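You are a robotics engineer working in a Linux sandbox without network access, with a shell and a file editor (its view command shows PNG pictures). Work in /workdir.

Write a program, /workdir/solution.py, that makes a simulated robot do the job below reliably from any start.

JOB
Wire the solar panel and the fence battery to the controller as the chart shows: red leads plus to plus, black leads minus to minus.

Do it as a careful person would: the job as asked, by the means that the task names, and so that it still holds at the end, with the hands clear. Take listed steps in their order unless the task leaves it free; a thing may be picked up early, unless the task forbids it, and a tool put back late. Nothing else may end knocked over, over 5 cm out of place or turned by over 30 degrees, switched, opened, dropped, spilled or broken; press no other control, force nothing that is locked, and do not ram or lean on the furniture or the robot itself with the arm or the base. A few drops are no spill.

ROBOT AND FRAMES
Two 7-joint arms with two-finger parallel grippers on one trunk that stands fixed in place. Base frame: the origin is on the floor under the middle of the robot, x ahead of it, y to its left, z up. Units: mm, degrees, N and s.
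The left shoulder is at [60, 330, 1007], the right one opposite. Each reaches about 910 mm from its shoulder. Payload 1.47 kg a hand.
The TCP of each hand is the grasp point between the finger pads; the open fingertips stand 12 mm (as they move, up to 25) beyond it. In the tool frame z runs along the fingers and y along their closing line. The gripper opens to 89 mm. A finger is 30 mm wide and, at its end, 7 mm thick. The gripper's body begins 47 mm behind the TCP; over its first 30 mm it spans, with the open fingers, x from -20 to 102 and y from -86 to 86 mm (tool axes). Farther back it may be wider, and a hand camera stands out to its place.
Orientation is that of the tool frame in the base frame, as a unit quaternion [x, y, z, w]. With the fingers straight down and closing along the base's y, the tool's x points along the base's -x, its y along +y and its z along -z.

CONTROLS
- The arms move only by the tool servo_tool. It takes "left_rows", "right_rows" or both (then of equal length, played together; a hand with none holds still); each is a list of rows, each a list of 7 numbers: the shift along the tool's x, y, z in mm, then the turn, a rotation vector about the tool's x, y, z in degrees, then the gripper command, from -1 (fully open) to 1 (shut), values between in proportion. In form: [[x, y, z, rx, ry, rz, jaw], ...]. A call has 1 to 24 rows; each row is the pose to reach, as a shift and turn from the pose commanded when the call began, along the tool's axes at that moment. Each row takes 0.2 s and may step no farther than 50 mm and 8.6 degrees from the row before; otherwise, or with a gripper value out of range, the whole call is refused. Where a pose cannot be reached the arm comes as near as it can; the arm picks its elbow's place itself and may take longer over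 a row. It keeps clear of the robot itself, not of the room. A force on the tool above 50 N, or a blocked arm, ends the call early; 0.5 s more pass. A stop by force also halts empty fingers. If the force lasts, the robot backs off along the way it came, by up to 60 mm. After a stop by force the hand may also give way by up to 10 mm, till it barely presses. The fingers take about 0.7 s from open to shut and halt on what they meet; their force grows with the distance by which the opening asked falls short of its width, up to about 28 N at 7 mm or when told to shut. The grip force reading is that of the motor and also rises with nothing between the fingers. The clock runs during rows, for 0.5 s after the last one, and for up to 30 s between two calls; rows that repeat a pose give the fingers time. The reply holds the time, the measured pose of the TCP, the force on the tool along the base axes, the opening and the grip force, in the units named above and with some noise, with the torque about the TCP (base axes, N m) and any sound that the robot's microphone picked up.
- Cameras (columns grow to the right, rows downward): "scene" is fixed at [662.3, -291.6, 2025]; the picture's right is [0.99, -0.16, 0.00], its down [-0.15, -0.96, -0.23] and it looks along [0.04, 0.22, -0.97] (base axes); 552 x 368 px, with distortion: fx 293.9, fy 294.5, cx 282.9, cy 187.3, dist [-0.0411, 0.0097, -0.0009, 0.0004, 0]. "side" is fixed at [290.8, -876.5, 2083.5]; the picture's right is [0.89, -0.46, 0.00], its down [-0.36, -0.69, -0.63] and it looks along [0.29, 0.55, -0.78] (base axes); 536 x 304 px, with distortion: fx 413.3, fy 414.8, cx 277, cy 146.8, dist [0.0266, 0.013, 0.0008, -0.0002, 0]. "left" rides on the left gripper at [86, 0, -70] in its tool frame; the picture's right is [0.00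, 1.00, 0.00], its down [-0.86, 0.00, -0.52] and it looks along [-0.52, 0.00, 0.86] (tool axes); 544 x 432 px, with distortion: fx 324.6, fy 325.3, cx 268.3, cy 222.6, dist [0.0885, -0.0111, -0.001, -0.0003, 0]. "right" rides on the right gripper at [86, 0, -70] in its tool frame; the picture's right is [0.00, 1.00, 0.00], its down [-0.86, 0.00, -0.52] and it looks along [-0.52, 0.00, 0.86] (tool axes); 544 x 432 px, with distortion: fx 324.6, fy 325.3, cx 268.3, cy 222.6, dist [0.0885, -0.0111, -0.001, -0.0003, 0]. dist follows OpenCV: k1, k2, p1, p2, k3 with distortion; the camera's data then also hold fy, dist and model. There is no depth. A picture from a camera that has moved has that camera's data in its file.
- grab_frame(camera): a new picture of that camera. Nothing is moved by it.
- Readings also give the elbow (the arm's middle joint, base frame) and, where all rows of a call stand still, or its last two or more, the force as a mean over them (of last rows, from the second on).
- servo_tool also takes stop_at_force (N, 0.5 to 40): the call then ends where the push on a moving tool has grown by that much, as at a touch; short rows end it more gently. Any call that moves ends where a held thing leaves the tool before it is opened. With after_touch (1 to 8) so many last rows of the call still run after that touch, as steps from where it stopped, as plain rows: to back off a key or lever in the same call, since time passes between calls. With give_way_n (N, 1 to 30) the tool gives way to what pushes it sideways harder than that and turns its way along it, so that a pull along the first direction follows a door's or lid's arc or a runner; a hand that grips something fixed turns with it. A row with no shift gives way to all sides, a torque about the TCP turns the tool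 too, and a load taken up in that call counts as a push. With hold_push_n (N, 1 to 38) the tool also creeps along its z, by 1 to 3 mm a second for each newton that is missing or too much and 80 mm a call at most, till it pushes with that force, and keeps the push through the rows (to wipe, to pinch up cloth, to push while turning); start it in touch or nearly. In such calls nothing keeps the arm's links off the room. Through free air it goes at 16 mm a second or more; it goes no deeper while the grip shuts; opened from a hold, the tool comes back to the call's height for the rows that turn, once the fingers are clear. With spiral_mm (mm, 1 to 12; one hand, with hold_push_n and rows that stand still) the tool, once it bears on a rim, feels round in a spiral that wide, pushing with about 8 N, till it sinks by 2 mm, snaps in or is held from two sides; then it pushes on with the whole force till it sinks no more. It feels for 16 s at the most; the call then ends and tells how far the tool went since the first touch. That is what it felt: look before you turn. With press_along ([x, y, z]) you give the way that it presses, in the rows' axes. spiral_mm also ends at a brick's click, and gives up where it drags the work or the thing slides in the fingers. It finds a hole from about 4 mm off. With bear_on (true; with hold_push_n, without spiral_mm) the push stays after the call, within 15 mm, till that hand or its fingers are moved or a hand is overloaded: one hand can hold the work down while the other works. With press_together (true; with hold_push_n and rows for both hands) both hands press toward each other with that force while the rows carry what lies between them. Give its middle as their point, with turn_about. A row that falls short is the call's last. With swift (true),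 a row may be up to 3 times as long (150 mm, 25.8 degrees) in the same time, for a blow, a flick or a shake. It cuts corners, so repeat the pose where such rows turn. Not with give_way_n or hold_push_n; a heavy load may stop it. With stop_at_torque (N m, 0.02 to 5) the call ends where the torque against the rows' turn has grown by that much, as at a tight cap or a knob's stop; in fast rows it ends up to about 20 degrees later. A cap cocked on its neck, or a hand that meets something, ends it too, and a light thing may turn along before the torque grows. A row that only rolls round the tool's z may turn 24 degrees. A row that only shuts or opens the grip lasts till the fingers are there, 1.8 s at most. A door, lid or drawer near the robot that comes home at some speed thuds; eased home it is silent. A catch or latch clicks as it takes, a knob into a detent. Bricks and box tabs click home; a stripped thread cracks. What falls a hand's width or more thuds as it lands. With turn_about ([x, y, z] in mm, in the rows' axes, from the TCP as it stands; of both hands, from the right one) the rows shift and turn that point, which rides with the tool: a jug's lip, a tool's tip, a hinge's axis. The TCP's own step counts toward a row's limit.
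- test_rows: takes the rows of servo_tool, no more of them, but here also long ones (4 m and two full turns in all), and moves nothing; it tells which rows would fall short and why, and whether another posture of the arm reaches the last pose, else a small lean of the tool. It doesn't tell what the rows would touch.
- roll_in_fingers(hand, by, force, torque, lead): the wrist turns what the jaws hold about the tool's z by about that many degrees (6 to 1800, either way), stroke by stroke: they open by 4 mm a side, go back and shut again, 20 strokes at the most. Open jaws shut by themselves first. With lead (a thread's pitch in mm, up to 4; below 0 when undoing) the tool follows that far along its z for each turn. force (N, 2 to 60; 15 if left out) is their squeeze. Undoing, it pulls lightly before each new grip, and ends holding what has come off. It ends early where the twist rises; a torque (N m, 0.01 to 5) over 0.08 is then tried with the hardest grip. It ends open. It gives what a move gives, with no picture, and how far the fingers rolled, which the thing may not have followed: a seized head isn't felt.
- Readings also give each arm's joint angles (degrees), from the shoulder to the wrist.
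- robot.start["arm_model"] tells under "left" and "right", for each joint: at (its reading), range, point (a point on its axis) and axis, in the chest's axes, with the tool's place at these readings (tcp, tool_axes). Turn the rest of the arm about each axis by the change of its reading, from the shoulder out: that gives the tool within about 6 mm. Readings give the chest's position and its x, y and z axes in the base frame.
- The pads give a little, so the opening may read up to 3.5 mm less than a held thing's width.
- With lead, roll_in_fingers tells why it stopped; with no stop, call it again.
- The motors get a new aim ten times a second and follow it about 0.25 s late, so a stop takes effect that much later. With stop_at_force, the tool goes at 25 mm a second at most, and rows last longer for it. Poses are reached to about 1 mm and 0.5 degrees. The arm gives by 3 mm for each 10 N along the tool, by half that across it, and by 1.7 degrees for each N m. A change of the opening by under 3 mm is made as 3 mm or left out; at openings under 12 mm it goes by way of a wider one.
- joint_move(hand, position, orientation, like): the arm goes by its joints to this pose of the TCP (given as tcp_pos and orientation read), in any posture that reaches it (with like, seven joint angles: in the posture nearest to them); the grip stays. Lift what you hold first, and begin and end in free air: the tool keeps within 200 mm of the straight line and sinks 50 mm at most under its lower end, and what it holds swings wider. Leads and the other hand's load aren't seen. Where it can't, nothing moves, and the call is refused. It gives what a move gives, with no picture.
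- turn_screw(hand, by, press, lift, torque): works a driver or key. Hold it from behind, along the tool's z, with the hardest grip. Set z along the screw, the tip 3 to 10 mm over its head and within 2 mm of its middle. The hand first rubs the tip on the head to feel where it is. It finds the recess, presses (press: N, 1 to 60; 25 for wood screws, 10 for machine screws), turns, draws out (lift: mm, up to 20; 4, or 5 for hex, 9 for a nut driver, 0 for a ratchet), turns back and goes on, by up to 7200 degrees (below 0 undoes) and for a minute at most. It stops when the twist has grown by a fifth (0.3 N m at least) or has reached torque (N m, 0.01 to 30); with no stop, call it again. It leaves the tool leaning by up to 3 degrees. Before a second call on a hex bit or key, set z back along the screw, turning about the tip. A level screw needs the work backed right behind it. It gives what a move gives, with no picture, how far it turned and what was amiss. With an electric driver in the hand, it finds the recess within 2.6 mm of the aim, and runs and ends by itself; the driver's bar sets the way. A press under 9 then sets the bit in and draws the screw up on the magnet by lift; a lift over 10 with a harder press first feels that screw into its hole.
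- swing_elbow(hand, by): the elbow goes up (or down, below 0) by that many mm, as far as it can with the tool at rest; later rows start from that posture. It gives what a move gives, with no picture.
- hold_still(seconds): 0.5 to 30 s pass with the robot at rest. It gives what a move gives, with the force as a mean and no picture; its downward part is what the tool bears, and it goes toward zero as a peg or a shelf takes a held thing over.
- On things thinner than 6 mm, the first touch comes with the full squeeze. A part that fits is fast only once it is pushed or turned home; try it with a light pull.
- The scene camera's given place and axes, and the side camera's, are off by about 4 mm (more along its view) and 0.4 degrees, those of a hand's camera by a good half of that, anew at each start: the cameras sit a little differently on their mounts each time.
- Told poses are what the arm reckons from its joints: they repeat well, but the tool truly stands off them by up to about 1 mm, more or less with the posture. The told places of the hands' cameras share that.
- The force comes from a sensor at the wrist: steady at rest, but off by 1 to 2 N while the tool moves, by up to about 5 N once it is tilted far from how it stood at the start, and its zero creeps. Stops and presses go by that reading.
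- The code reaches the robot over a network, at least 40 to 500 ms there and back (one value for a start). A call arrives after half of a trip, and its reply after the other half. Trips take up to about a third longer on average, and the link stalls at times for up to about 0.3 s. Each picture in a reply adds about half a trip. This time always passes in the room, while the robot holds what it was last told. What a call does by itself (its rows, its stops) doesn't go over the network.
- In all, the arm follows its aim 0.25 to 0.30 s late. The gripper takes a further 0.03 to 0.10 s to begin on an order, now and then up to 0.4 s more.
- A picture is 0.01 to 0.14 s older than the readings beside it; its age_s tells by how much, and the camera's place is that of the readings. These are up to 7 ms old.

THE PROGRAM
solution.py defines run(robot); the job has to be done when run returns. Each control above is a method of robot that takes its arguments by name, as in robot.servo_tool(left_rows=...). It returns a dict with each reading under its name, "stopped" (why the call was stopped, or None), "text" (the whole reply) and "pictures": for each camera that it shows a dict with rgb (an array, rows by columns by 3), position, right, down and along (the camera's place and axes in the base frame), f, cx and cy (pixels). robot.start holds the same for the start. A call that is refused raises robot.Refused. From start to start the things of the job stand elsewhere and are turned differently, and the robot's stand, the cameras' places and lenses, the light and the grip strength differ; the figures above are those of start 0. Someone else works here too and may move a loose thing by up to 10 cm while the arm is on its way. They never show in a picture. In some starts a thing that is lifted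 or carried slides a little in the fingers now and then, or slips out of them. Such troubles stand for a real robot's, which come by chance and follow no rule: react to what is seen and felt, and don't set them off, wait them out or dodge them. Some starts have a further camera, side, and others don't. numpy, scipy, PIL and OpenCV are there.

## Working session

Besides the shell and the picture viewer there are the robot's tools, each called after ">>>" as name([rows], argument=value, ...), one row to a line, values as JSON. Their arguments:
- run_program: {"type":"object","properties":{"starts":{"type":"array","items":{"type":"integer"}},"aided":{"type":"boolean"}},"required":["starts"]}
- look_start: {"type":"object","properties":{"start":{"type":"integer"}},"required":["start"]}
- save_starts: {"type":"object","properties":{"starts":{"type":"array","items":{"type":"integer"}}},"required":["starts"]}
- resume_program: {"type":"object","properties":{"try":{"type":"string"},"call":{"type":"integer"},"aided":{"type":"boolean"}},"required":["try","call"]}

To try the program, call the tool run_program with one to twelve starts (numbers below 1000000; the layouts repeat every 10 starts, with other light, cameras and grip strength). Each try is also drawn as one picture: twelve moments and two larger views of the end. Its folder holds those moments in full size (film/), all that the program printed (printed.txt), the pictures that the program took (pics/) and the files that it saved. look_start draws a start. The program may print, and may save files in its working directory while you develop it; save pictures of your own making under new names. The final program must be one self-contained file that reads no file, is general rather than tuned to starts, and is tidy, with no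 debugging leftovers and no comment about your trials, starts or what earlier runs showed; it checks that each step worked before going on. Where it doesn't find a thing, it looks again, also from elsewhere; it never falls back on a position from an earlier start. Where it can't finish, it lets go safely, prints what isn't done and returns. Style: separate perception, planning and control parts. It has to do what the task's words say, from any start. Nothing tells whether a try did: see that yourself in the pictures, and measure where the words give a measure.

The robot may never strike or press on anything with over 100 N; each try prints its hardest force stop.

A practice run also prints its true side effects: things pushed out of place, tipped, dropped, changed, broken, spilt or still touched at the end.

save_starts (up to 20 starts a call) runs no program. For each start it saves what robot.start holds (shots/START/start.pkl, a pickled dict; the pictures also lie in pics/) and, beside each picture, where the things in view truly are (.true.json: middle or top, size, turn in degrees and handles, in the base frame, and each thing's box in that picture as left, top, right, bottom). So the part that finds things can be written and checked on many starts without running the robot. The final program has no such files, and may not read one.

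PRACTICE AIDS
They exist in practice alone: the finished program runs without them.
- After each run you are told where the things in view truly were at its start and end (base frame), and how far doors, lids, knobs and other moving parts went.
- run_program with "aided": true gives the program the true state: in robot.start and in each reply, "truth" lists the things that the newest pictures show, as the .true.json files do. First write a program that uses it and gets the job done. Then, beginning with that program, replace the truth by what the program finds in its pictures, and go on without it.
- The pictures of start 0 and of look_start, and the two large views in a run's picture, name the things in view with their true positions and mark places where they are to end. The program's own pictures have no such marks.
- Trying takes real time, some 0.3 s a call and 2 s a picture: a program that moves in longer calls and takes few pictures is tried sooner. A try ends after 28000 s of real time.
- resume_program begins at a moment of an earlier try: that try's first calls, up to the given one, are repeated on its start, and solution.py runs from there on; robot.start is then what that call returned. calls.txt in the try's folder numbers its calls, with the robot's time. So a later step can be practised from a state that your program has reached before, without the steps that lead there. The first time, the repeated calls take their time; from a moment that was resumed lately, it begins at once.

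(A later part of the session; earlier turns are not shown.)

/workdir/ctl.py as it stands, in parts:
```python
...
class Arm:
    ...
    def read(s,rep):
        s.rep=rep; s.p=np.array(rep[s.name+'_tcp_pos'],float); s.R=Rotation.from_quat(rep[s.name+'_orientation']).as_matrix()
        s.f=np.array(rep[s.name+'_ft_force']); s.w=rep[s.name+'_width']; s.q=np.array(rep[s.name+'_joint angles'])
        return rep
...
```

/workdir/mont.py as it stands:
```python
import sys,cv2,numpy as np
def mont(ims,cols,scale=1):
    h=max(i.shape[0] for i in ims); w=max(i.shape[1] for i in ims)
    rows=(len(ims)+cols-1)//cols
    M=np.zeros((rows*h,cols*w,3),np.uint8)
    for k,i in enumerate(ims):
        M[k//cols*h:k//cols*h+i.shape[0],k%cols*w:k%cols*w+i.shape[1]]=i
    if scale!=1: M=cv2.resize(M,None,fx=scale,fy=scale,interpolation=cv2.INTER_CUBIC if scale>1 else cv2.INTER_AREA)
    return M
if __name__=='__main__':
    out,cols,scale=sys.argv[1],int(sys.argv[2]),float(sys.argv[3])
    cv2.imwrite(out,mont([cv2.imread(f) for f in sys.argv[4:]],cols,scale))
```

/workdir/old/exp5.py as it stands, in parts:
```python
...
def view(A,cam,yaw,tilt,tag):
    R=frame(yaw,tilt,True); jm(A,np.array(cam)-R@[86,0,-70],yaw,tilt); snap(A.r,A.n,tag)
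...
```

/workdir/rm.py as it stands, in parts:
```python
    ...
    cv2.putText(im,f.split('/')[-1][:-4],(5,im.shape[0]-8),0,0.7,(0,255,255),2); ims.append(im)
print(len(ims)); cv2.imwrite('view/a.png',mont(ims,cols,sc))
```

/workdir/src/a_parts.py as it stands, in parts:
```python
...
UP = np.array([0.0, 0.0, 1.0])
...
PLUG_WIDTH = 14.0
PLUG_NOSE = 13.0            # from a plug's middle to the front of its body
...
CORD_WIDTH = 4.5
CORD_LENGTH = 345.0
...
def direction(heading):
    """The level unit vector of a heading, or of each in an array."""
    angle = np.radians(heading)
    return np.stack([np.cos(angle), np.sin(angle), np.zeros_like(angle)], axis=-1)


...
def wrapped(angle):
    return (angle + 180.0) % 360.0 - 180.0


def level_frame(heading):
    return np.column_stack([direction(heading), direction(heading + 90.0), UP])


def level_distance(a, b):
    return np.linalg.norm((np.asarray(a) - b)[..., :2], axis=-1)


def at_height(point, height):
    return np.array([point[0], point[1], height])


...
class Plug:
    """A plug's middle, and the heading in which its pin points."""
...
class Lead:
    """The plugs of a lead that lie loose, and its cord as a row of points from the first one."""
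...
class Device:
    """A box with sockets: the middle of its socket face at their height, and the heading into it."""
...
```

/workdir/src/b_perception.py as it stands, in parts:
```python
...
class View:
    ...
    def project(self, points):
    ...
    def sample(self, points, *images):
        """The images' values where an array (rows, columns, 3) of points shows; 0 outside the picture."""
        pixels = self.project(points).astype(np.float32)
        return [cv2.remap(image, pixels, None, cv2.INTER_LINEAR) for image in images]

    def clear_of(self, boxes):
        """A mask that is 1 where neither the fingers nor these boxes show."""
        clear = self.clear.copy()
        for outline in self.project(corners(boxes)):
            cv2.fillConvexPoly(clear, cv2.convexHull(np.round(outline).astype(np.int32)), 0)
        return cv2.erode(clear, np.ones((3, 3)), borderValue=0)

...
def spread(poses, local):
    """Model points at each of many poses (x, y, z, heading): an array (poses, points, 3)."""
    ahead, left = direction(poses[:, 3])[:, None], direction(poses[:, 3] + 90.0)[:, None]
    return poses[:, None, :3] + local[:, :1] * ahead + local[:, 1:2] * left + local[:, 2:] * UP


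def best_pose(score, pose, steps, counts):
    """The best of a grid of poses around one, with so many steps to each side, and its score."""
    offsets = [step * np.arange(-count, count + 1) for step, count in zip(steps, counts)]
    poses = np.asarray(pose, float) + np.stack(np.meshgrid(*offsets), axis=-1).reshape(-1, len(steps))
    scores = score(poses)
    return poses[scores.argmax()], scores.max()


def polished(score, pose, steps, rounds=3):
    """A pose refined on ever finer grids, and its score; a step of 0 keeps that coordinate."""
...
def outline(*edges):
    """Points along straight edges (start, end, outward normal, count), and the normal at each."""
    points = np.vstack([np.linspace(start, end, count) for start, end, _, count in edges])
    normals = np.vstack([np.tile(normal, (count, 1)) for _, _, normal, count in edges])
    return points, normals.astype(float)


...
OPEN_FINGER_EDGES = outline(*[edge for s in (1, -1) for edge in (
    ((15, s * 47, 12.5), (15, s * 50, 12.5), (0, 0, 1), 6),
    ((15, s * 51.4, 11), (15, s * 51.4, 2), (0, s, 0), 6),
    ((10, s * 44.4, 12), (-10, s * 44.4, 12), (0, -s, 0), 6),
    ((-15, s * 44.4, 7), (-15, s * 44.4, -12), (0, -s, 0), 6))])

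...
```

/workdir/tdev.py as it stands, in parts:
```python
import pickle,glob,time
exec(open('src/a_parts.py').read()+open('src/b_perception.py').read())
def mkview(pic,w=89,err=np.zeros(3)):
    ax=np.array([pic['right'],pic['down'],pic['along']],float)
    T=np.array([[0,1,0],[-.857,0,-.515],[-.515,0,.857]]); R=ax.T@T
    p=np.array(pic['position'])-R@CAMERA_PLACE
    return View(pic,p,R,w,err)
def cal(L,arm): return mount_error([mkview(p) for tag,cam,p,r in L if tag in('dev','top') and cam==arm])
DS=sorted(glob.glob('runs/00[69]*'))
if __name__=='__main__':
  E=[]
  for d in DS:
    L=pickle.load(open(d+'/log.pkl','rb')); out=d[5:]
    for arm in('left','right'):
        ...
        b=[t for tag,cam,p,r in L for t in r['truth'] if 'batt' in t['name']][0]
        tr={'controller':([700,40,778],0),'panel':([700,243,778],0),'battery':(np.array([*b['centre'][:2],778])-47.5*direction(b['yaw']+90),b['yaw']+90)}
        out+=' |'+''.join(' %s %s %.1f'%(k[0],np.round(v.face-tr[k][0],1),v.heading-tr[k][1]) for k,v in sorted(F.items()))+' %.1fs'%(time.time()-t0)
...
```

```bash
cd /workdir && cat > src/c_leads.py <<'E'
# ---- Plugs and cords -------------------------------------------------------

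CELL = 1.5
CORD_STEP = 7.5
BODY_EDGES = outline(*[edge for s in (1, -1) for edge in (
    ((-13, s * 7, 0), (11, s * 7, 0), (0, s, 0), 10),
    ((PLUG_NOSE, s * 3.5, 0), (PLUG_NOSE, s * 5, 0), (1, 0, 0), 3),
    ((-15, s * 5.5, 0), (-15, s * 5.5, 0), (-1, 0, 0), 1))])
BOOT_EDGES = outline(*[((-17, s * 4.2, 0), (-26, s * 3.2, 0), (0, s, 0), 4) for s in (1, -1)])
PIN_EDGES = outline(*[((16, s * 2, 0), (25, s * 2, 0), (0, s, 0), 4) for s in (1, -1)])


def plug_score(view, colour, band, clear):
    """A score, 0 to 1, for poses of a plug: how clearly its outline shows."""
    def steps(poses, edges, lift, by_colour):
        points, normals = edges
        (inner, seen), (outer, _) = (
            view.sample(spread(poses, points + lift * UP + k * band * normals),
                        view.red if by_colour else view.light, clear) for k in (-1, 1))
        return seen * np.tanh((inner - outer) / 0.12 if by_colour else np.abs(inner - outer) / 0.4)

    def score(poses):
        red = colour == 'red'
        points, normals = BODY_EDGES
        outward = spread(poses, normals) - poses[:, None, :3]
        faces_camera = ((view.position - spread(poses, points)) * outward).sum(axis=-1) > 0
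        body = np.maximum(steps(poses, BODY_EDGES, 6, red), steps(poses, BODY_EDGES, -5.5, red) * faces_camera)
        return np.hstack([body, steps(poses, BOOT_EDGES, 0, red), steps(poses, PIN_EDGES, 0, False)]).mean(axis=1)
    return score


def plug_kernel(heading):
    """A filter that answers to a plug's body and cord with bare bench beside and ahead of them."""
    span = CELL * np.arange(-30, 31)
    grid = np.stack(np.meshgrid(span, span, indexing='ij'), axis=-1)
    x, y = grid @ direction(heading)[:2], np.abs(grid @ direction(heading + 90.0)[:2])
    kernel = np.zeros_like(x)
    for weight, x0, x1, y0, y1 in ((1.0, -14, 12, 0, 5.5), (-0.6, -14, 12, 12, 17), (-0.4, 18, 38, 0, 10),
                                   (0.4, -40, -16, 0, 2.2), (-0.4, -40, -21, 7, 13)):
        zone = (x >= x0) & (x <= x1) & (y >= y0) & (y <= y1)
        kernel += weight * zone / zone.sum()
    return kernel.astype(np.float32)


class BenchMap:
    """A view redrawn as from straight above, with an 'ink' that marks thin things of one colour."""

    def __init__(self, view, colour, bench, obstacles, area):
        self.view, self.colour, self.bench = view, colour, bench
        self.origin = np.array([area[0], area[2]], float)
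        x, y = np.meshgrid(np.arange(area[0], area[1], CELL), np.arange(area[2], area[3], CELL), indexing='ij')
        self.view_clear = view.clear_of(obstacles)
        light, red, self.clear = view.sample(np.dstack([x, y, np.full_like(x, bench + 6)]),
                                             view.light, view.red, self.view_clear)
        brush = cv2.getStructuringElement(cv2.MORPH_ELLIPSE, (23, 23))
        ink = np.tanh(np.maximum(cv2.morphologyEx(red, cv2.MORPH_TOPHAT, brush) - 0.04, 0) / 0.12)
        if colour == 'black':
            ink = (1 - ink) * np.tanh(cv2.morphologyEx(light, cv2.MORPH_BLACKHAT, brush) / 0.5)
        self.ink = ink * self.clear

    def values(self, image, points):
        cells = ((points[..., :2] - self.origin) / CELL)[..., ::-1].astype(np.float32)
        return cv2.remap(image, np.ascontiguousarray(cells), None, cv2.INTER_LINEAR)

    def plugs(self, most=6):
        """The likeliest lying plugs, the best first."""
        headings = np.arange(-180.0, 180.0, 15.0)
        answers = np.array([cv2.filter2D(self.ink, -1, plug_kernel(heading)) for heading in headings])
        best = answers.max(axis=0)
        peaks = np.argwhere((best >= cv2.dilate(best, np.ones((13, 13)))) & (best > 0.35))
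        coarse, fine = (plug_score(self.view, self.colour, band, self.view_clear) for band in (1.8, 1.2))
        found = []
        for i, j in sorted(peaks, key=lambda cell: -best[tuple(cell)])[:most]:
            heading = headings[answers[:, i, j].argmax()]
            fits = [best_pose(coarse, [*(self.origin + CELL * np.array([i, j])), self.bench + PLUG_WIDTH / 2, turn],
                              (1.8, 1.8, 0, 7), (6, 6, 0, 2)) for turn in (heading, heading + 180.0)]
            fits = [polished(fine, pose, (0.8, 0.8, 0, 3), 2) for pose, _ in fits]
            found.append(max((Plug(pose[:3], wrapped(pose[3]), value + 0.3 * self.plug_ink(pose))
                              for pose, value in fits), key=lambda plug: plug.score))
        found.sort(key=lambda plug: -plug.score)
        return [plug for k, plug in enumerate(found)
                if all(level_distance(plug.middle, better.middle) > 12 for better in found[:k])]

    def plug_ink(self, pose):
        """How much more ink lies on a plug's body and cord than ahead of its pin."""
        def ink(xs, ys):
            return self.values(self.ink, spread(pose[None], np.array([(x, y, 0.0) for x in xs for y in ys])))

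        return (ink(range(-12, 12, 3), (-4, 0, 4)).mean() + ink(range(-50, -26, 3), range(-5, 6)).reshape(8, -1)
                .max(axis=1).mean() - ink(range(32, 50, 3), (-2, 0, 2)).mean()) / 2

    def cord(self, plug, length, goal=None):
        """The cord followed from a plug's boot, to another plug if one is given, and how well it shows."""
        turns = np.array([-24.0, -14.0, -7.0, 0.0, 7.0, 14.0, 24.0])
        paths = at_height(plug.boot, self.bench + CORD_WIDTH / 2)[None, None]
        headings, scores = np.array([plug.heading + 180.0]), np.zeros(1)
        count, ends = int(length / CORD_STEP), []
        for step in range(count + (0 if goal is None else 4)):
            parent = np.repeat(np.arange(len(paths)), len(turns))
            turn = np.tile(turns, len(paths))
            headings = headings[parent] + turn
            tips = paths[parent, -1] + CORD_STEP * direction(headings)
            probes = spread(np.column_stack([tips, headings]),
                            np.array([(x, y, 0.0) for x in (-4, 0) for y in (0, -7, 7)]))
            ink, seen = self.values(self.ink, probes), self.values(self.clear, probes).mean(axis=1)
            scores = scores[parent] + ink @ np.tile([0.5, -0.2, -0.2], 2) + 0.15 * (1 - seen) - (turn / 45) ** 2
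            ranks = scores.copy()
            if goal is not None:
                miss = level_distance(tips, goal.boot)
                ranks -= 0.3 * np.maximum(miss - CORD_STEP * (count + 2 - step), 0)
            order = np.argsort(-ranks)
            cells = np.column_stack([tips[order, :2] // 4, headings[order] % 360 // 12])
            keep = order[np.sort(np.unique(cells, axis=0, return_index=True)[1])[:400]]
            paths = np.concatenate([paths[parent[keep]], tips[keep, None]], axis=1)
            headings, scores = headings[keep], scores[keep]
            if goal is not None and step >= count - 6:
                closed = scores - 0.4 * miss[keep] - 0.05 * np.abs(wrapped(headings - goal.heading))
                ends.append((closed.max() / (step + 1), paths[closed.argmax()]))
        value, path = max(ends, key=lambda end: end[0]) if ends else (scores[0] / count, paths[0])
        return path, value

    def lead(self):
        """The likeliest two plugs that a cord joins, or None."""
        plugs = [plug for plug in self.plugs(8) if plug.score > 0.5][:4]
        leads = []
        for first, second in itertools.combinations(plugs, 2):
            if level_distance(first.boot, second.boot) < CORD_LENGTH:
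                cord, value = self.cord(first, CORD_LENGTH, second)
                leads.append(Lead([first, second], cord, value + (first.score + second.score) / 2))
        return max(leads, key=lambda lead: lead.score, default=None)


E
cat > tplug.py <<'E'
from tdev import *
from mont import mont
import sys
exec(open('src/c_leads.py').read())
def world(L):
    b=[t for tag,cam,p,r in L for t in r['truth'] if 'batt' in t['name']][0]
    D=[Device('controller',np.array([700,40,778.]),0),Device('panel',np.array([700,243,778.]),0),Device('battery',np.array([*b['centre'][:2],778])-47.5*direction(b['yaw']+90),b['yaw']+90)]
    return np.vstack([d.boxes for d in D])
def errs(pl,T):
    t=min(T,key=lambda t:level_distance(t['centre'],pl.middle)); h=t['yaw']+90
    d=level_frame(h).T@(pl.middle-t['centre']); return d[0],d[1],wrapped(pl.heading-h)
if __name__=='__main__':
  ims=[];S=[]
  for d in DS:
    L=pickle.load(open(d+'/log.pkl','rb')); ob=world(L); out=d[9:]
    allT=[t for tag,cam,p,r in L for t in r['truth']]
    for arm,s in(('left',1),('right',-1)):
        err,_=cal(L,arm)
        for k,(tag,cam,p,r) in enumerate(L):
            if cam!=arm or tag!='top': continue
            v=mkview(p,89,err); area=(430,980,170,700) if s>0 else (430,980,-620,-60)
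            im=p['rgb'][...,::-1].copy(); bad=False
            for col in('red','black'):
                t0=time.time(); M=BenchMap(v,col,740,ob,area); ld=M.lead(); T=[t for t in allT if t['name']==col+' plug']
                if ld is None: out+=' [%s none]'%col[0]; bad=True; continue
                E=np.array([errs(q,T) for q in ld.plugs]); ok=np.abs(E[:,:2]).max()<6 and np.abs(E[:,2]).max()<12
                out+=' %s%s%.2f'%(col[0],'' if ok else '!',ld.score); bad|=not ok or ld.score<1.2
                if ok: S+=[(*e,q.score,col=='red') for e,q in zip(E,ld.plugs)]
                c=(0,255,0) if col=='red' else (255,255,0)
                for u in v.project(ld.cord): cv2.circle(im,tuple(u.round().astype(int)),1,c,-1)
                for q in ld.plugs: cv2.arrowedLine(im,*[tuple(u.round().astype(int)) for u in v.project(np.array([q.middle,q.middle+27*direction(q.heading)]))],(0,255,255),1)
            if bad: cv2.putText(im,d[9:],(5,20),0,.7,(0,255,255),2); ims.append(im)
    print(out,'%.1fs'%(time.time()-t0))
  S=np.array(S)
  for c in(0,1): X=S[S[:,4]==c]; print(X.mean(0).round(2),X.std(0).round(2),X.min(0).round(2))
  print(len(ims)); cv2.imwrite('view/a.png',mont(ims[:15],5,0.65))
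E
python tplug.py
```

```text
start2 r1.88 b1.44 r1.27 b1.42 r1.89 b!1.75 r2.02 b!1.61 1.3s
start3 r2.01 b1.79 r1.65 b1.54 r1.88 b!1.60 r1.97 b1.66 1.2s
start1047 r2.01 b1.73 r1.91 b1.69 r2.01 b!1.36 r2.05 b1.56 1.2s
start11 r!1.90 b1.73 r2.05 b1.50 r2.01 b1.53 r2.03 b1.50 1.2s
start15 r1.99 b1.69 r2.00 b1.70 r2.05 b1.63 r1.91 b1.56 1.2s
start19 r1.96 b1.76 r1.62 b1.78 r1.74 b!1.33 r1.65 b1.64 1.1s
start20 r1.97 b1.64 r1.83 b1.59 r1.81 b!1.65 r1.85 b!1.67 1.2s
start24 r2.00 b1.52 r2.01 b1.47 r1.84 b!1.26 r1.91 b!1.18 1.1s
start26 r2.03 b!1.30 r2.04 b1.54 r1.93 b1.52 r1.97 b1.50 1.2s
start28 r2.01 b!1.54 r2.00 b!1.62 r2.00 b1.48 r2.02 b!1.24 1.2s
start32 r1.91 b1.34 r1.37 b1.29 r1.88 b1.59 r2.06 b1.38 1.3s
start500053 r1.95 b1.60 r1.60 b1.45 r1.87 b!1.63 r1.97 b!1.59 1.4s
start500056 r2.06 b1.85 r2.03 b1.83 r1.99 b1.59 r2.03 b1.58 1.4s
start8 r2.01 b!1.38 r2.03 b!1.57 r2.06 b1.53 r2.12 b!1.25 1.3s
[-0.92  0.92 -0.67  0.93  0.  ] [1.45 1.36 2.23 0.07 0.  ] [-4.23 -1.88 -7.    0.78  0.  ]
[-0.99 -0.47 -0.1   1.09  1.  ] [1.19 1.48 1.4  0.06 0.  ] [-3.66 -4.49 -6.    0.84  1.  ]
19
```

View /workdir/view/a.png

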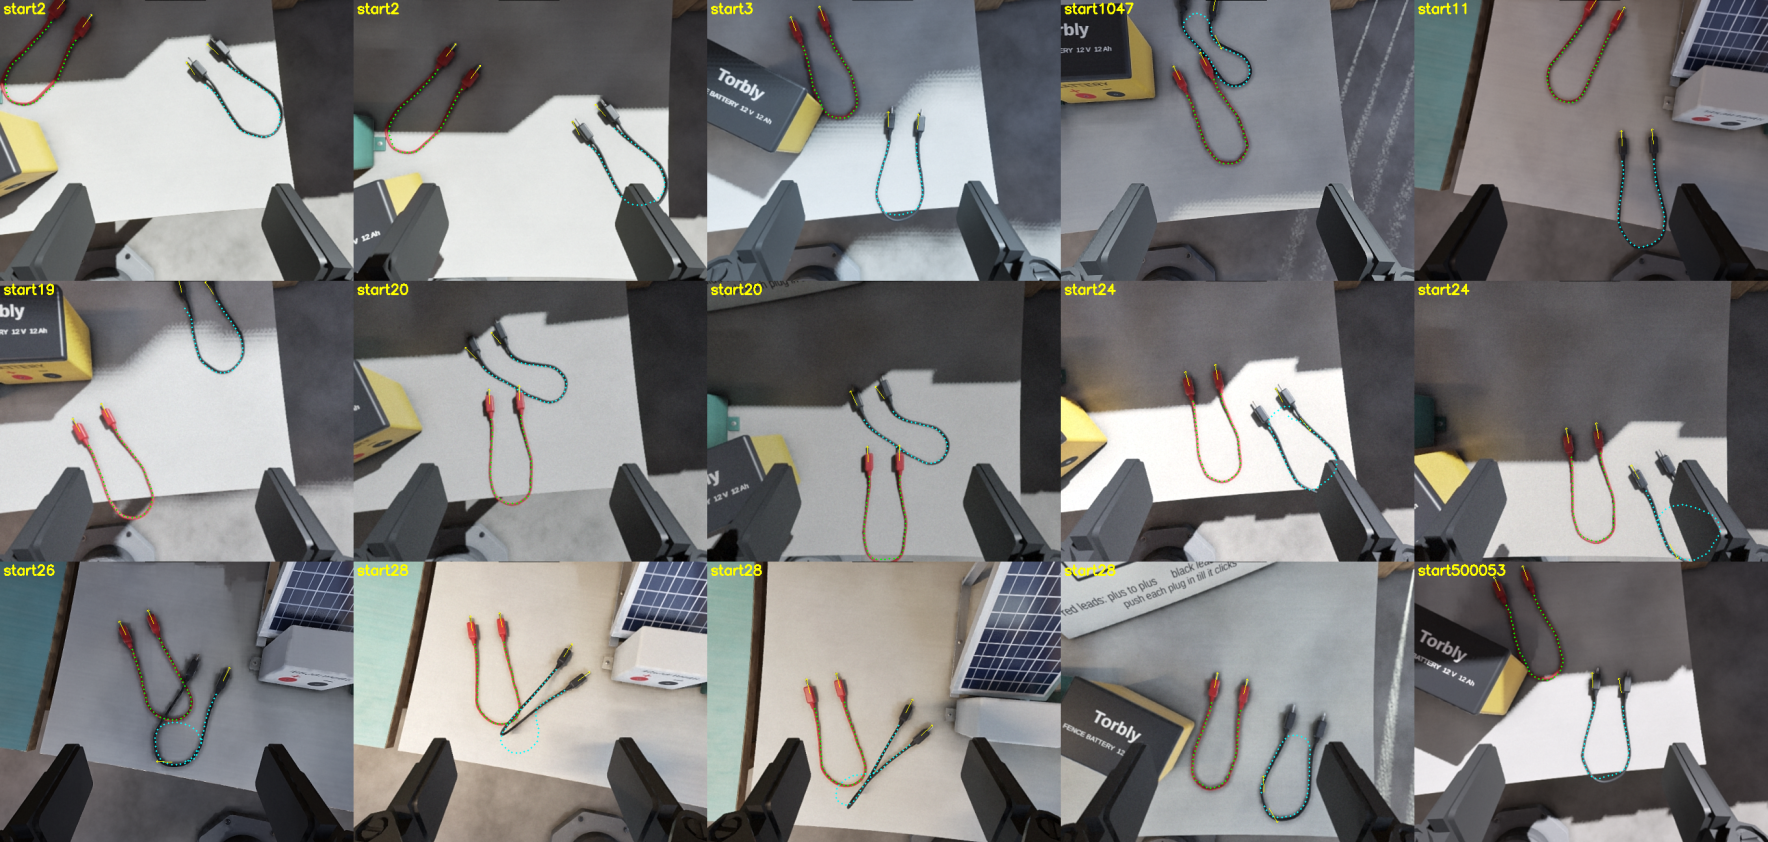

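```bash
cd /workdir && cat > t2.py <<'E'
from tplug import *
ims=[]
for d,arm,k in [('009_start28','right',1),('009_start26','left',0),('009_start24','right',0),('009_start20','right',1)]:
    L=pickle.load(open('runs/'+d+'/log.pkl','rb')); ob=world(L); err,_=cal(L,arm)
    p,r=[(p,r) for tag,cam,p,r in L if tag=='top' and cam==arm][k]; v=mkview(p,89,err)
    T=[t for t in r['truth'] if t['name']=='black plug' and (t['centre'][1]>0)==(arm=='left')]; c=np.mean([t['centre'] for t in T],0)
    M=BenchMap(v,'black',740,ob,(c[0]-200,c[0]+70,c[1]-120,c[1]+120))
    print(d,[(q.middle[:2].round().tolist(),round(q.heading),round(q.score,2)) for q in M.plugs(8)],[(t['centre'][:2],t['yaw']+90) for t in T])
    print('   true',[ (round(float(polished(plug_score(v,'black',1.2,M.view_clear),[*t['centre'],t['yaw']+90],(.8,.8,0,2),2)[1]),2),round(float(M.plug_ink(np.array([*t['centre'],t['yaw']+90.]))),2)) for t in T])
    ims.append(cv2.resize(np.dstack([np.clip(M.ink*255,0,255).astype(np.uint8)]*3)[::-1,::-1],None,fx=2.5,fy=2.5))
cv2.imwrite('view/a.png',mont(ims,4,1))
E
python t2.py
```

```text
009_start28 [([600.0, -381.0], 166, np.float32(0.74)), ([573.0, -444.0], 156, np.float32(0.7)), ([564.0, -388.0], -151, np.float32(0.69)), ([662.0, -472.0], -16, np.float32(0.68)), ([562.0, -436.0], 133, np.float32(0.67)), ([553.0, -418.0], 105, np.float32(0.66))] [([714.0, -424.0], -16.0), ([700.0, -476.0], -16.0)]
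   true [(0.51, 0.91), (0.54, 0.88)]
009_start26 [([690.0, 360.0], -16, np.float32(0.92)), ([704.0, 416.0], -16, np.float32(0.86)), ([547.0, 400.0], 136, np.float32(0.75)), ([550.0, 449.0], -154, np.float32(0.75)), ([537.0, 423.0], 98, np.float32(0.74)), ([628.0, 374.0], 173, np.float32(0.66))] [([703.0, 415.0], -15.0), ([690.0, 359.0], -16.0)]
   true [(0.58, 0.93), (0.64, 0.95)]
009_start24 [([663.0, -459.0], 22, np.float32(0.87)), ([626.0, -420.0], 47, np.float32(0.84)), ([616.0, -430.0], -146, np.float32(0.76)), ([624.0, -493.0], -144, np.float32(0.75)), ([535.0, -467.0], -154, np.float32(0.71)), ([584.0, -448.0], 15, np.float32(0.7)), ([594.0, -521.0], -148, np.float32(0.66)), ([712.0, -349.0], 10, np.float32(0.59))] [([648.0, -418.0], 29.0), ([674.0, -466.0], 29.0)]
   true [(0.57, 0.88), (0.52, 0.81)]
009_start20 [([784.0, -333.0], 37, np.float32(0.9)), ([774.0, -285.0], 26, np.float32(0.83)), ([675.0, -354.0], 1, np.float32(0.74)), ([741.0, -307.0], -138, np.float32(0.72)), ([724.0, -425.0], -128, np.float32(0.63)), ([703.0, -345.0], -118, np.float32(0.58)), ([679.0, -411.0], -96, np.float32(0.56)), ([819.0, -430.0], -112, np.float32(0.45))] [([784.0, -286.0], 21.0), ([803.0, -336.0], 21.0)]
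   true [(0.54, 0.72), (0.52, 0.83)]
```

View /workdir/view/a.png

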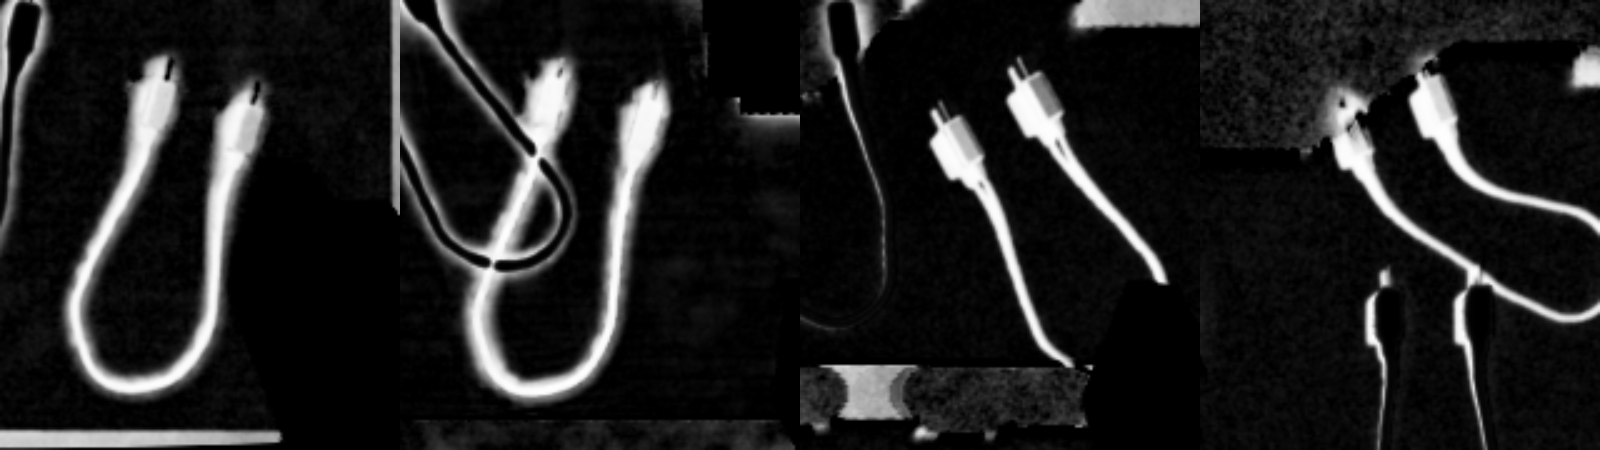

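```bash
cd /workdir && cat > t3.py <<'E'
from tplug import *
import itertools
cases=[]
for d in DS:
    L=pickle.load(open(d+'/log.pkl','rb')); ob=world(L)
    for arm in('left','right'):
        err,_=cal(L,arm); V=[(tag,mkview(p,89,err)) for tag,cam,p,r in L if tag in('close','top') and cam==arm]
        T={tuple(t['centre']):t for tag,cam,p,r in L for t in r['truth'] if t['name']=='black plug' and (t['centre'][1]>0)==(arm=='left') and t['tilt']>85 and t['yaw']>-160}
        for t in T.values():
            P=spread(np.array([[*t['centre'],t['yaw']+90.]]),np.array([(x,y,0.) for x in(-35,35) for y in(-20,20)]))
            W=[(tag,v) for tag,v in V if v.sample(P,v.clear)[0].min()>.9]
            if not W: continue
            sun=max(np.exp(v.sample(P,v.light)[0].max())/np.exp(np.percentile(v.light,30)) for tag,v in W)
            cases.append((d[9:],np.array([*t['centre'],t['yaw']+90.]),W,sun))
import pickle
def evalu(mk,label,sel):
    E=[];bad=[]
    for d,pose,W,sun in cases:
        for vs in sel(W):
            c,f=mk(vs,0),mk(vs,1)
            p,_=best_pose(c,pose+[.7,-.6,0,2],(1.5,1.5,0,6),(10,10,0,3)); p,val=polished(f,p,(.7,.7,0,2),2)
            e=[*(level_frame(pose[3]).T@(p[:3]-pose[:3]))[:2],p[3]-pose[3],val]; E.append(e)
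            if max(abs(e[0]),abs(e[1]))>4 or abs(e[2])>8: bad.append(d+str(np.round(e[:3]).astype(int)))
    E=np.array(E); print(label,len(E),'bad',len(bad),np.median(E,0).round(2),(np.percentile(E,84,0)-np.percentile(E,16,0)).round(2)/2,bad[:12])
one=lambda W:[[v] for tag,v in W if tag=='close']
two=lambda W:[list(c) for c in itertools.combinations([v for tag,v in W if tag=='close'],2)]
top=lambda W:[[v] for tag,v in W if tag=='top']
if __name__=='__main__':
    def mk(vs,k):
        fs=[plug_score(v,'black',(1.5,.9)[k],v.clear) for v in vs]; return lambda P:np.mean([f(P) for f in fs],0)
    evalu(mk,'one',one); evalu(mk,'two',two); evalu(mk,'top',top)
E
time python t3.py
```

```text
one 63 bad 9 [-1.28  0.47  0.    0.63] [1.625 1.555 1.5   0.085] ['start3[-8  6  6]', 'start3[-10   7   4]', 'start11[-4  2  3]', 'start20[-10   1  -8]', 'start20[-8  4  2]', 'start20[-5 12 -3]', 'start24[-5  3  1]', 'start24[-6 11 -1]', 'start500053[-11   4   6]']
two 11 bad 1 [-1.66  1.13  1.    0.55] [1.39 0.72 1.7  0.06] ['start20[-10   1  -8]']
top 94 bad 17 [-1.08  1.03  0.    0.57] [2.115 1.955 2.06  0.065] ['start2[-5 11  3]', 'start2[-2 11 -8]', 'start2[-8 12  3]', 'start2[-4 12  4]', 'start3[-9  5  4]', 'start3[-9  6  3]', 'start3[-3  5 -4]', 'start19[-3  4  3]', 'start20[ -8   1 -17]', 'start20[-10   1  -7]', 'start20[-12  11  13]', 'start20[-5 11 12]']
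real	0m15.200s
user	0m14.202s
sys	0m1.360s
```

```bash
cd /workdir && cat > t4.py <<'E'
from t3 import *
def mkscore(view,band,wi,g0,wp,inn):
    def tv(poses,edges,lift):
        points,normals=edges
        a,b,c=(view.sample(spread(poses,points+lift*UP+k*band*normals),view.light)[0] for k in(-1,0,1))
        return np.tanh((np.abs(a-b)+np.abs(b-c))/g0)
    I=np.array([(x,y,7.) for x in np.linspace(-15+7-inn,13-7+inn,8) for y in np.linspace(-inn,inn,5)])
    def score(poses):
        points,normals=BODY_EDGES
        outward=spread(poses,normals)-poses[:,None,:3]
        fc=((view.position-spread(poses,points))*outward).sum(-1)>0
        body=np.maximum(tv(poses,BODY_EDGES,6),tv(poses,BODY_EDGES,-5.5)*fc)
        s=np.hstack([body,tv(poses,BOOT_EDGES,0),wp*tv(poses,PIN_EDGES,0)]).mean(1)
        v=view.sample(spread(poses,I),view.light)[0].reshape(-1,8,5)
        return s-wi*np.tanh((v.max(2)-v.min(2))/.5).mean(1)
    return score
for band,wi,g0,wp,inn in[(1.2,0,.4,1,4),(1.2,.3,.4,1,4),(1.2,.3,.8,1,4),(1.2,.15,.8,1,4),(1.2,.3,.8,1,3),(.9,.2,.6,1.5,4),(1.2,.2,1.5,1,4)]:
    print(band,wi,g0,wp,inn)
    def mk(vs,k):
        fs=[mkscore(v,band,wi,g0,wp,inn) for v in vs]; return lambda P:np.mean([f(P) for f in fs],0)
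    evalu(mk,' one',one); evalu(mk,' top',top)
E
time python t4.py | cut -c1-260
```

```text
1.2 0 0.4 1 4
 one 63 bad 5 [-1.36  0.55  0.    0.73] [1.205 1.715 2.    0.08 ] ['start3[-6  4  2]', 'start11[-5  2  3]', 'start20[-11   1 -17]', 'start20[-8  4  2]', 'start500053[-11   4   6]']
 top 94 bad 16 [-1.24  1.04  0.    0.66] [2.015 1.835 2.06  0.07 ] ['start2[-5 11  3]', 'start2[-2 12 -9]', 'start2[-8 12  3]', 'start2[-4 12  3]', 'start3[-10   5   6]', 'start3[-9  5  2]', 'start3[-3  5 -4]', 'start20[ -8   0 -15]', 'start20[ -5   0 -18]', '
1.2 0.3 0.4 1 4
 one 63 bad 2 [-1.23  0.33  0.    0.63] [1.26  1.485 1.5   0.1  ] ['start20[-11   1 -17]', 'start20[-4 12 -1]']
 top 94 bad 9 [-0.92  0.72  0.    0.59] [1.94  1.425 1.5   0.085] ['start2[-6 11  3]', 'start2[-2 12 -9]', 'start2[-8 12  2]', 'start20[ -8   0 -13]', 'start20[ -5  -1 -17]', 'start20[-12  10  12]', 'start20[-6 11 -2]', 'start24[-6 10 -9]', 'start24[-5 11  2]'
1.2 0.3 0.8 1 4
 one 63 bad 5 [-1.17  0.26  0.    0.38] [1.265 1.51  1.    0.095] ['start3[-8  4  3]', 'start20[-11   1 -17]', 'start20[-9  1 -7]', 'start20[-4 12 -1]', 'start24[-6 11 -1]']
 top 94 bad 10 [-0.98  0.78  0.    0.33] [1.945 1.395 1.5   0.075] ['start2[-6 11  3]', 'start2[-2 12 -9]', 'start2[-8 12  2]', 'start3[ -3 -16  -4]', 'start20[-11  10  14]', 'start20[ -5   0 -17]', 'start20[-12  10  12]', 'start20[-6 11 -2]', 'start24[-6 10 -
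1.2 0.15 0.8 1 4
 one 63 bad 7 [-1.18  0.33  0.    0.42] [1.59 1.75 1.5  0.09] ['start3[-6  4  2]', 'start20[-10   1 -17]', 'start20[-9  4  2]', 'start20[-5 12 -2]', 'start24[-4  0  9]', 'start24[-6 11 -1]', 'start500053[-11   4   6]']
 top 94 bad 15 [-1.05  0.85  0.    0.36] [2.045 1.89  2.    0.06 ] ['start2[-6 11  3]', 'start2[-2 11 -9]', 'start2[-8 12  2]', 'start3[-9  5  6]', 'start3[-9  5  2]', 'start3[-7  6  1]', 'start20[ -8   0 -16]', 'start20[ -5   0 -17]', 'start20[-12  10  12]', 
1.2 0.3 0.8 1 3
 one 63 bad 1 [-1.17  0.34  0.    0.43] [1.2   1.515 1.5   0.09 ] ['start20[ -9   1 -17]']
 top 94 bad 9 [-0.78  0.88  0.    0.36] [1.865 1.26  1.56  0.07 ] ['start2[-5 11  3]', 'start2[ -2  12 -10]', 'start2[-8 12  3]', 'start20[ -8   0 -16]', 'start20[-6  1 -7]', 'start20[-11  10  13]', 'start20[-6 11 12]', 'start24[ -6  10 -10]', 'start24[-5 11  
0.9 0.2 0.6 1.5 4
 one 63 bad 6 [-1.06  0.21  0.    0.47] [1.33  1.475 1.54  0.11 ] ['start2[-3  1  9]', 'start3[0 4 2]', 'start20[-11   1 -17]', 'start20[-9  4  2]', 'start20[ -4  11 -10]', 'start24[-6 10 -9]']
 top 94 bad 15 [-1.05  0.86 -1.    0.4 ] [1.925 1.465 2.06  0.075] ['start2[-6 11  3]', 'start2[-2 11 -9]', 'start2[-5  1  1]', 'start2[-4  0  4]', 'start3[-9  5  2]', 'start3[-7  6  1]', 'start20[ -8   1 -16]', 'start20[-12   1  -5]', 'start20[-12  10  12]', 
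1.2 0.2 1.5 1 4
 one 63 bad 6 [-1.09  0.23  0.    0.22] [1.26  1.515 1.    0.065] ['start2[-3  1  9]', 'start3[-6  4  2]', 'start20[-10 -11   1]', 'start20[-9  1 -6]', 'start20[-5 12 -2]', 'start24[-6 11 -1]']
 top 94 bad 13 [-0.98  0.8   0.    0.18] [1.995 1.605 1.5   0.045] ['start2[-6 11  3]', 'start2[-2 11 -9]', 'start2[-8 12  2]', 'start2[-4  0  3]', 'start3[ -3 -16  -3]', 'start20[-11  10  14]', 'start20[ -5 -14  37]', 'start20[-12  10  12]', 'start20[-5 11 -2
real	1m28.613s
user	1m27.797s
sys	0m1.575s
```

```bash
cd /workdir && python - <<'E'
s=open('src/b_perception.py').read()
s=s.replace("((15, s * 47, 12.5), (15, s * 50, 12.5)","((16, s * 47, 11.7), (16, s * 50, 11.7)").replace("((15, s * 51.4, 11), (15, s * 51.4, 2)","((16, s * 51.4, 10), (16, s * 51.4, 1)").replace("((10, s * 44.4, 12), (-10, s * 44.4, 12)","((11, s * 44.4, 11), (-9, s * 44.4, 11)").replace("((-15, s * 44.4, 7), (-15, s * 44.4, -12)","((-14, s * 44.4, 6), (-14, s * 44.4, -13)")
open('src/b_perception.py','w').write(s)
s=open('src/c_leads.py').read()
a=s.index('def plug_score'); b=s.index('class BenchMap')
s=s[:a]+'''def grid_points(xs, ys, z=0.0):
    return np.array([(x, y, z) for x in xs for y in ys], float)


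def edge_marks(view, poses, edges, lift=0.0, by_colour=False, band=1.2):
    """For each pose and edge point, up to 1: how clearly an edge, or a red one, shows there."""
    points, normals = edges
    inner, middle, outer = (view.sample(spread(poses, points + lift * UP + k * band * normals),
                                        view.red if by_colour else view.light)[0] for k in (-1, 0, 1))
    return np.tanh((inner - outer) / 0.12 if by_colour else (np.abs(inner - middle) + np.abs(middle - outer)) / 0.5)


def plug_score(view, colour):
    """A score for poses of a lying plug: a clear outline round an even top, which its shadow lacks."""
    red = colour == 'red'
    top = grid_points(np.linspace(-11, 9, 8), np.linspace(-3, 3, 5), PLUG_WIDTH / 2)

    def score(poses):
        points, normals = BODY_EDGES
        outward = spread(poses, normals) - poses[:, None, :3]
        faces_camera = ((view.position - spread(poses, points)) * outward).sum(axis=-1) > 0
        body = np.maximum(edge_marks(view, poses, BODY_EDGES, 6, red),
                          edge_marks(view, poses, BODY_EDGES, -5.5, red) * faces_camera)
        marks = np.hstack([body, edge_marks(view, poses, BOOT_EDGES, 0, red), edge_marks(view, poses, PIN_EDGES)])
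        uneven = np.ptp(view.sample(spread(poses, top), view.light)[0].reshape(len(poses), 8, 5), axis=2)
        return marks.mean(axis=1) - 0.3 * np.tanh(uneven / 0.5).mean(axis=1)
    return score


'''+s[b:]
a=s.index('    def plugs('); b=s.index('    def cord(')
s=s[:a]+'''    def stroke_end(self, poses):
        """A score for poses of a plug: ink on its body and cord, and none beside or ahead of it."""
        def ink(points):
            return self.values(self.ink, spread(poses, points))

        ahead = 36 * direction(np.linspace(-65.0, 65.0, 19))
        return (ink(grid_points((-10, -3, 4, 10), (-4, 0, 4))).mean(axis=1)
                + 0.4 * ink(grid_points((-22, -32, -42), (0,))).mean(axis=1)
                - 0.3 * ink(grid_points((-8, 6), (-15, 15))).mean(axis=1) - 0.6 * ink(ahead).max(axis=1))

    def plugs(self, most=6):
        """The likeliest lying plugs, the best first."""
        cells = np.argwhere(cv2.blur(self.ink, (7, 7))[::2, ::2] > 0.35)[:30000]
        if not len(cells):
            return []
        spots = np.column_stack([self.origin + 2 * CELL * cells, np.full(len(cells), self.bench + PLUG_WIDTH / 2)])
        headings = np.arange(-180.0, 180.0, 15.0)
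        answers = np.array([self.stroke_end(np.column_stack([spots, np.full(len(spots), heading)]))
                            for heading in headings])
        best, outline_score, found = answers.max(axis=0), plug_score(self.view, self.colour), []

        def score(poses):
            return outline_score(poses) + 0.25 * self.stroke_end(poses)

        while len(found) < most and best.max() > 0.45:
            k = best.argmax()
            best[level_distance(spots, spots[k]) < 20] = 0
            pose, _ = best_pose(score, [*spots[k], headings[answers[:, k].argmax()]], (1.6, 1.6, 0, 7), (8, 8, 0, 3))
            pose, value = polished(score, pose, (0.8, 0.8, 0, 3), 2)
            found.append(Plug(pose[:3], wrapped(pose[3]), float(value)))
        found.sort(key=lambda plug: -plug.score)
        return [plug for k, plug in enumerate(found)
                if all(level_distance(plug.middle, better.middle) > 13 for better in found[:k])]

'''+s[b:]
s=s.replace("        self.view_clear = view.clear_of(obstacles)\n","").replace("view.light, view.red, self.view_clear)","view.light, view.red, view.clear_of(obstacles))").replace("self.plugs(8) if plug.score > 0.5","self.plugs() if plug.score > 0.45")
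open('src/c_leads.py','w').write(s)
E
python tplug.py
```

```text
start2 r1.89 b1.37 r1.31 b1.31 r1.96 b!1.77 r2.03 b!1.52 1.1s
start3 r2.06 b1.71 r1.68 b1.48 r1.89 b1.39 r1.99 b1.53 0.6s
start1047 r2.03 b1.65 r1.94 b1.61 r2.05 b!1.42 r2.08 b1.50 1.2s
start11 r!1.99 b1.64 r2.06 b1.41 r2.05 b1.47 r2.05 b1.40 0.6s
start15 r1.99 b1.55 r2.02 b1.58 r2.03 b1.55 r1.91 b1.47 1.2s
start19 r2.00 b1.67 r1.65 b1.65 r1.76 b!0.81 r1.66 b1.54 0.9s
start20 r1.99 b1.51 r1.85 b1.45 r1.80 b!0.94 r1.86 b!1.40 0.6s
start24 r1.99 b1.40 r2.03 b1.38 r1.84 b!1.38 r1.93 b!1.04 1.0s
start26 r2.02 b1.44 r2.05 b1.50 r1.94 b1.45 r1.99 b1.38 0.6s
start28 r2.05 b!1.42 r2.01 b!1.54 r2.01 b1.39 r2.05 b1.39 1.0s
start32 r1.97 b1.22 r1.39 b1.19 r1.95 b1.51 r2.05 b1.25 1.2s
start500053 r1.99 b1.48 r1.62 b1.38 r1.90 b1.42 r1.98 b1.50 1.2s
start500056 r2.07 b1.78 r2.05 b1.76 r1.99 b1.52 r2.07 b1.47 0.6s
start8 r2.02 b!1.33 r2.06 b!1.49 r2.03 b1.44 r2.12 b1.40 1.1s
[-0.23  0.46 -0.66  0.82  0.  ] [1.36 1.19 1.75 0.09 0.  ] [-3.24 -1.97 -5.    0.58  0.  ]
[-0.34 -0.18 -0.31  1.11  1.  ] [1.15 1.45 1.02 0.06 0.  ] [-2.81 -2.88 -2.5   0.95  1.  ]
14
```

View /workdir/view/a.png

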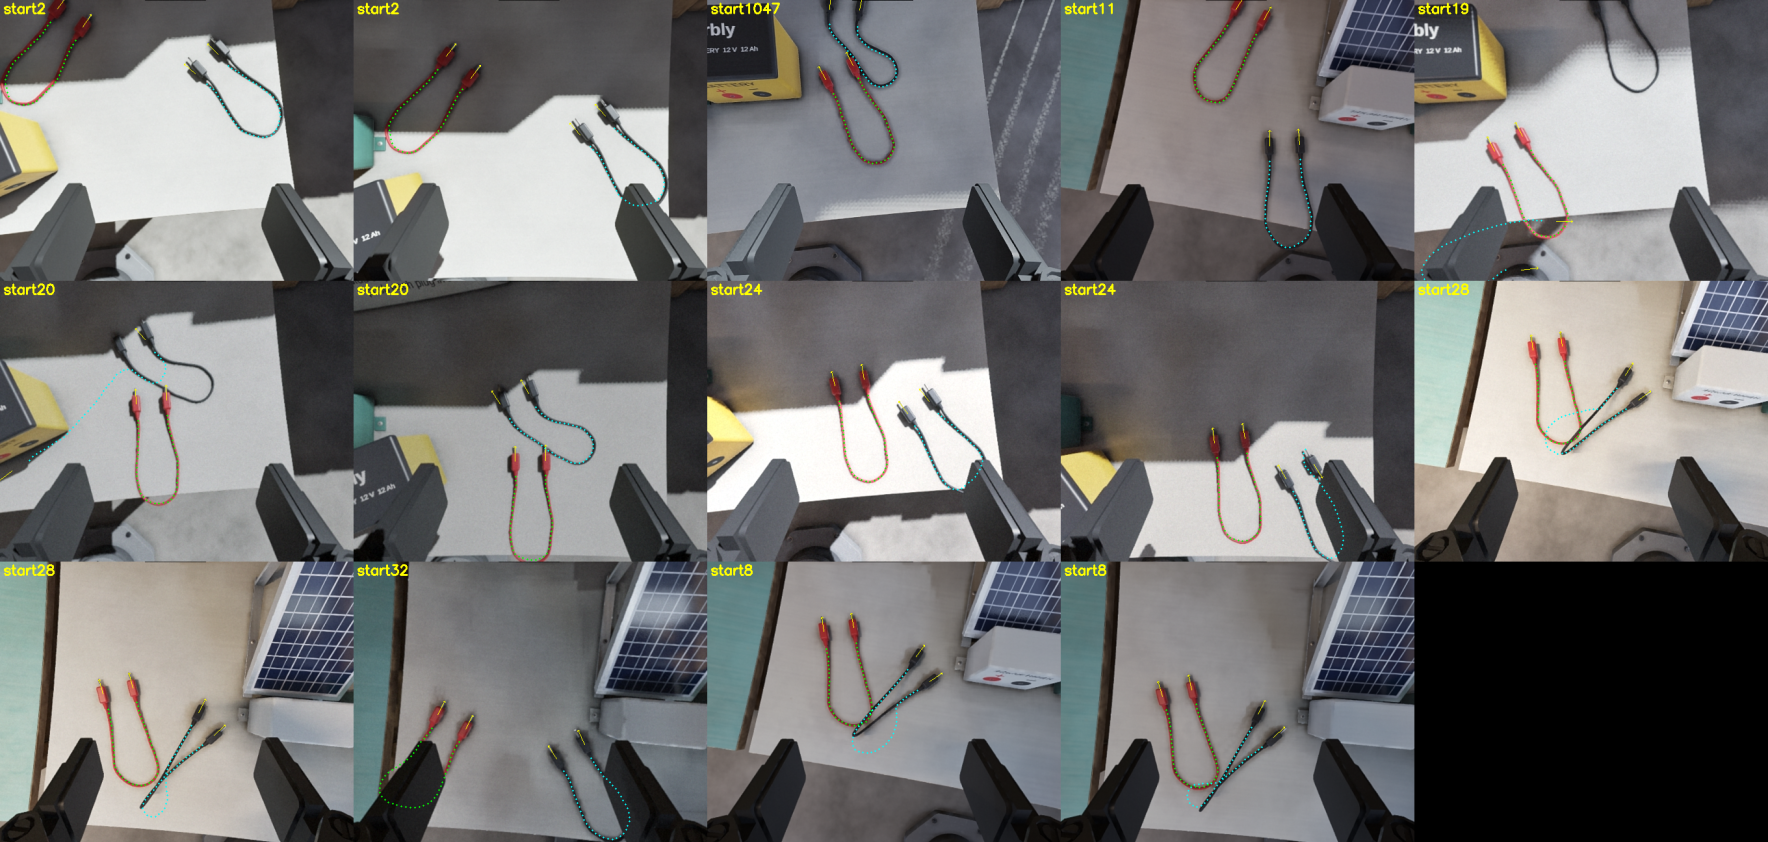

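```bash
cd /workdir && python - <<'E'
import pickle,glob,numpy as np
from scipy.spatial.transform import Rotation
for arm in('left','right'):
    P=[];Q=[]
    for f in glob.glob('shots/*/start.pkl'):
        s=pickle.load(open(f,'rb')); P.append(s[arm+'_tcp_pos']); Q.append(s[arm+'_joint angles'])
    print(arm,np.min(P,0),np.max(P,0),np.min(Q,0),np.max(Q,0),len(set(map(lambda p:tuple(np.round(np.array(p)/10)),P))))
print({tuple(np.round(pickle.load(open(f,'rb'))['chest position'])) for f in glob.glob('shots/*/start.pkl')})
print({tuple(np.round(pickle.load(open(f,'rb'))['arm_model']['left']['point'][0])) for f in glob.glob('shots/*/start.pkl')})
E
grep -h -o "stopped[^|]*" runs/00[345]*/printed.txt | sort | uniq -c | sort -rn | head
```

```text
left [ 336.2  139.5 1018. ] [ 463.5  619.9 1126.1] [ -55.2  -40.8  -51.9  105.4  -27.7   71.6 -158.1] [ 85.3 -14.    7.7 127.5   2.1  96.1 136.5] 48
right [ 359.7 -659.8 1017.3] [ 458.4  -98.5 1124.8] [ -34.2  -31.   -55.4   81.9  -25.5   70.7 -150.5] [ 94.5   9.4  -4.2 124.7   5.   94.6 139.8] 41
{(np.float64(0.0), np.float64(-0.0), np.float64(1007.0))}
{(np.float64(60.0), np.float64(330.0), np.float64(0.0))}
      2 stopped in row 3 (left hand): it sank and bears again, or is held from two sides; the commanded pose is now the measured one']
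      2 stopped in row 3 (left hand): it sank and bears again, or is held from two sides; the commanded pose is now the measured one 
      1 stopped in row 4 (left hand): the held thing left the tool; the commanded pose is now the measured one 
```

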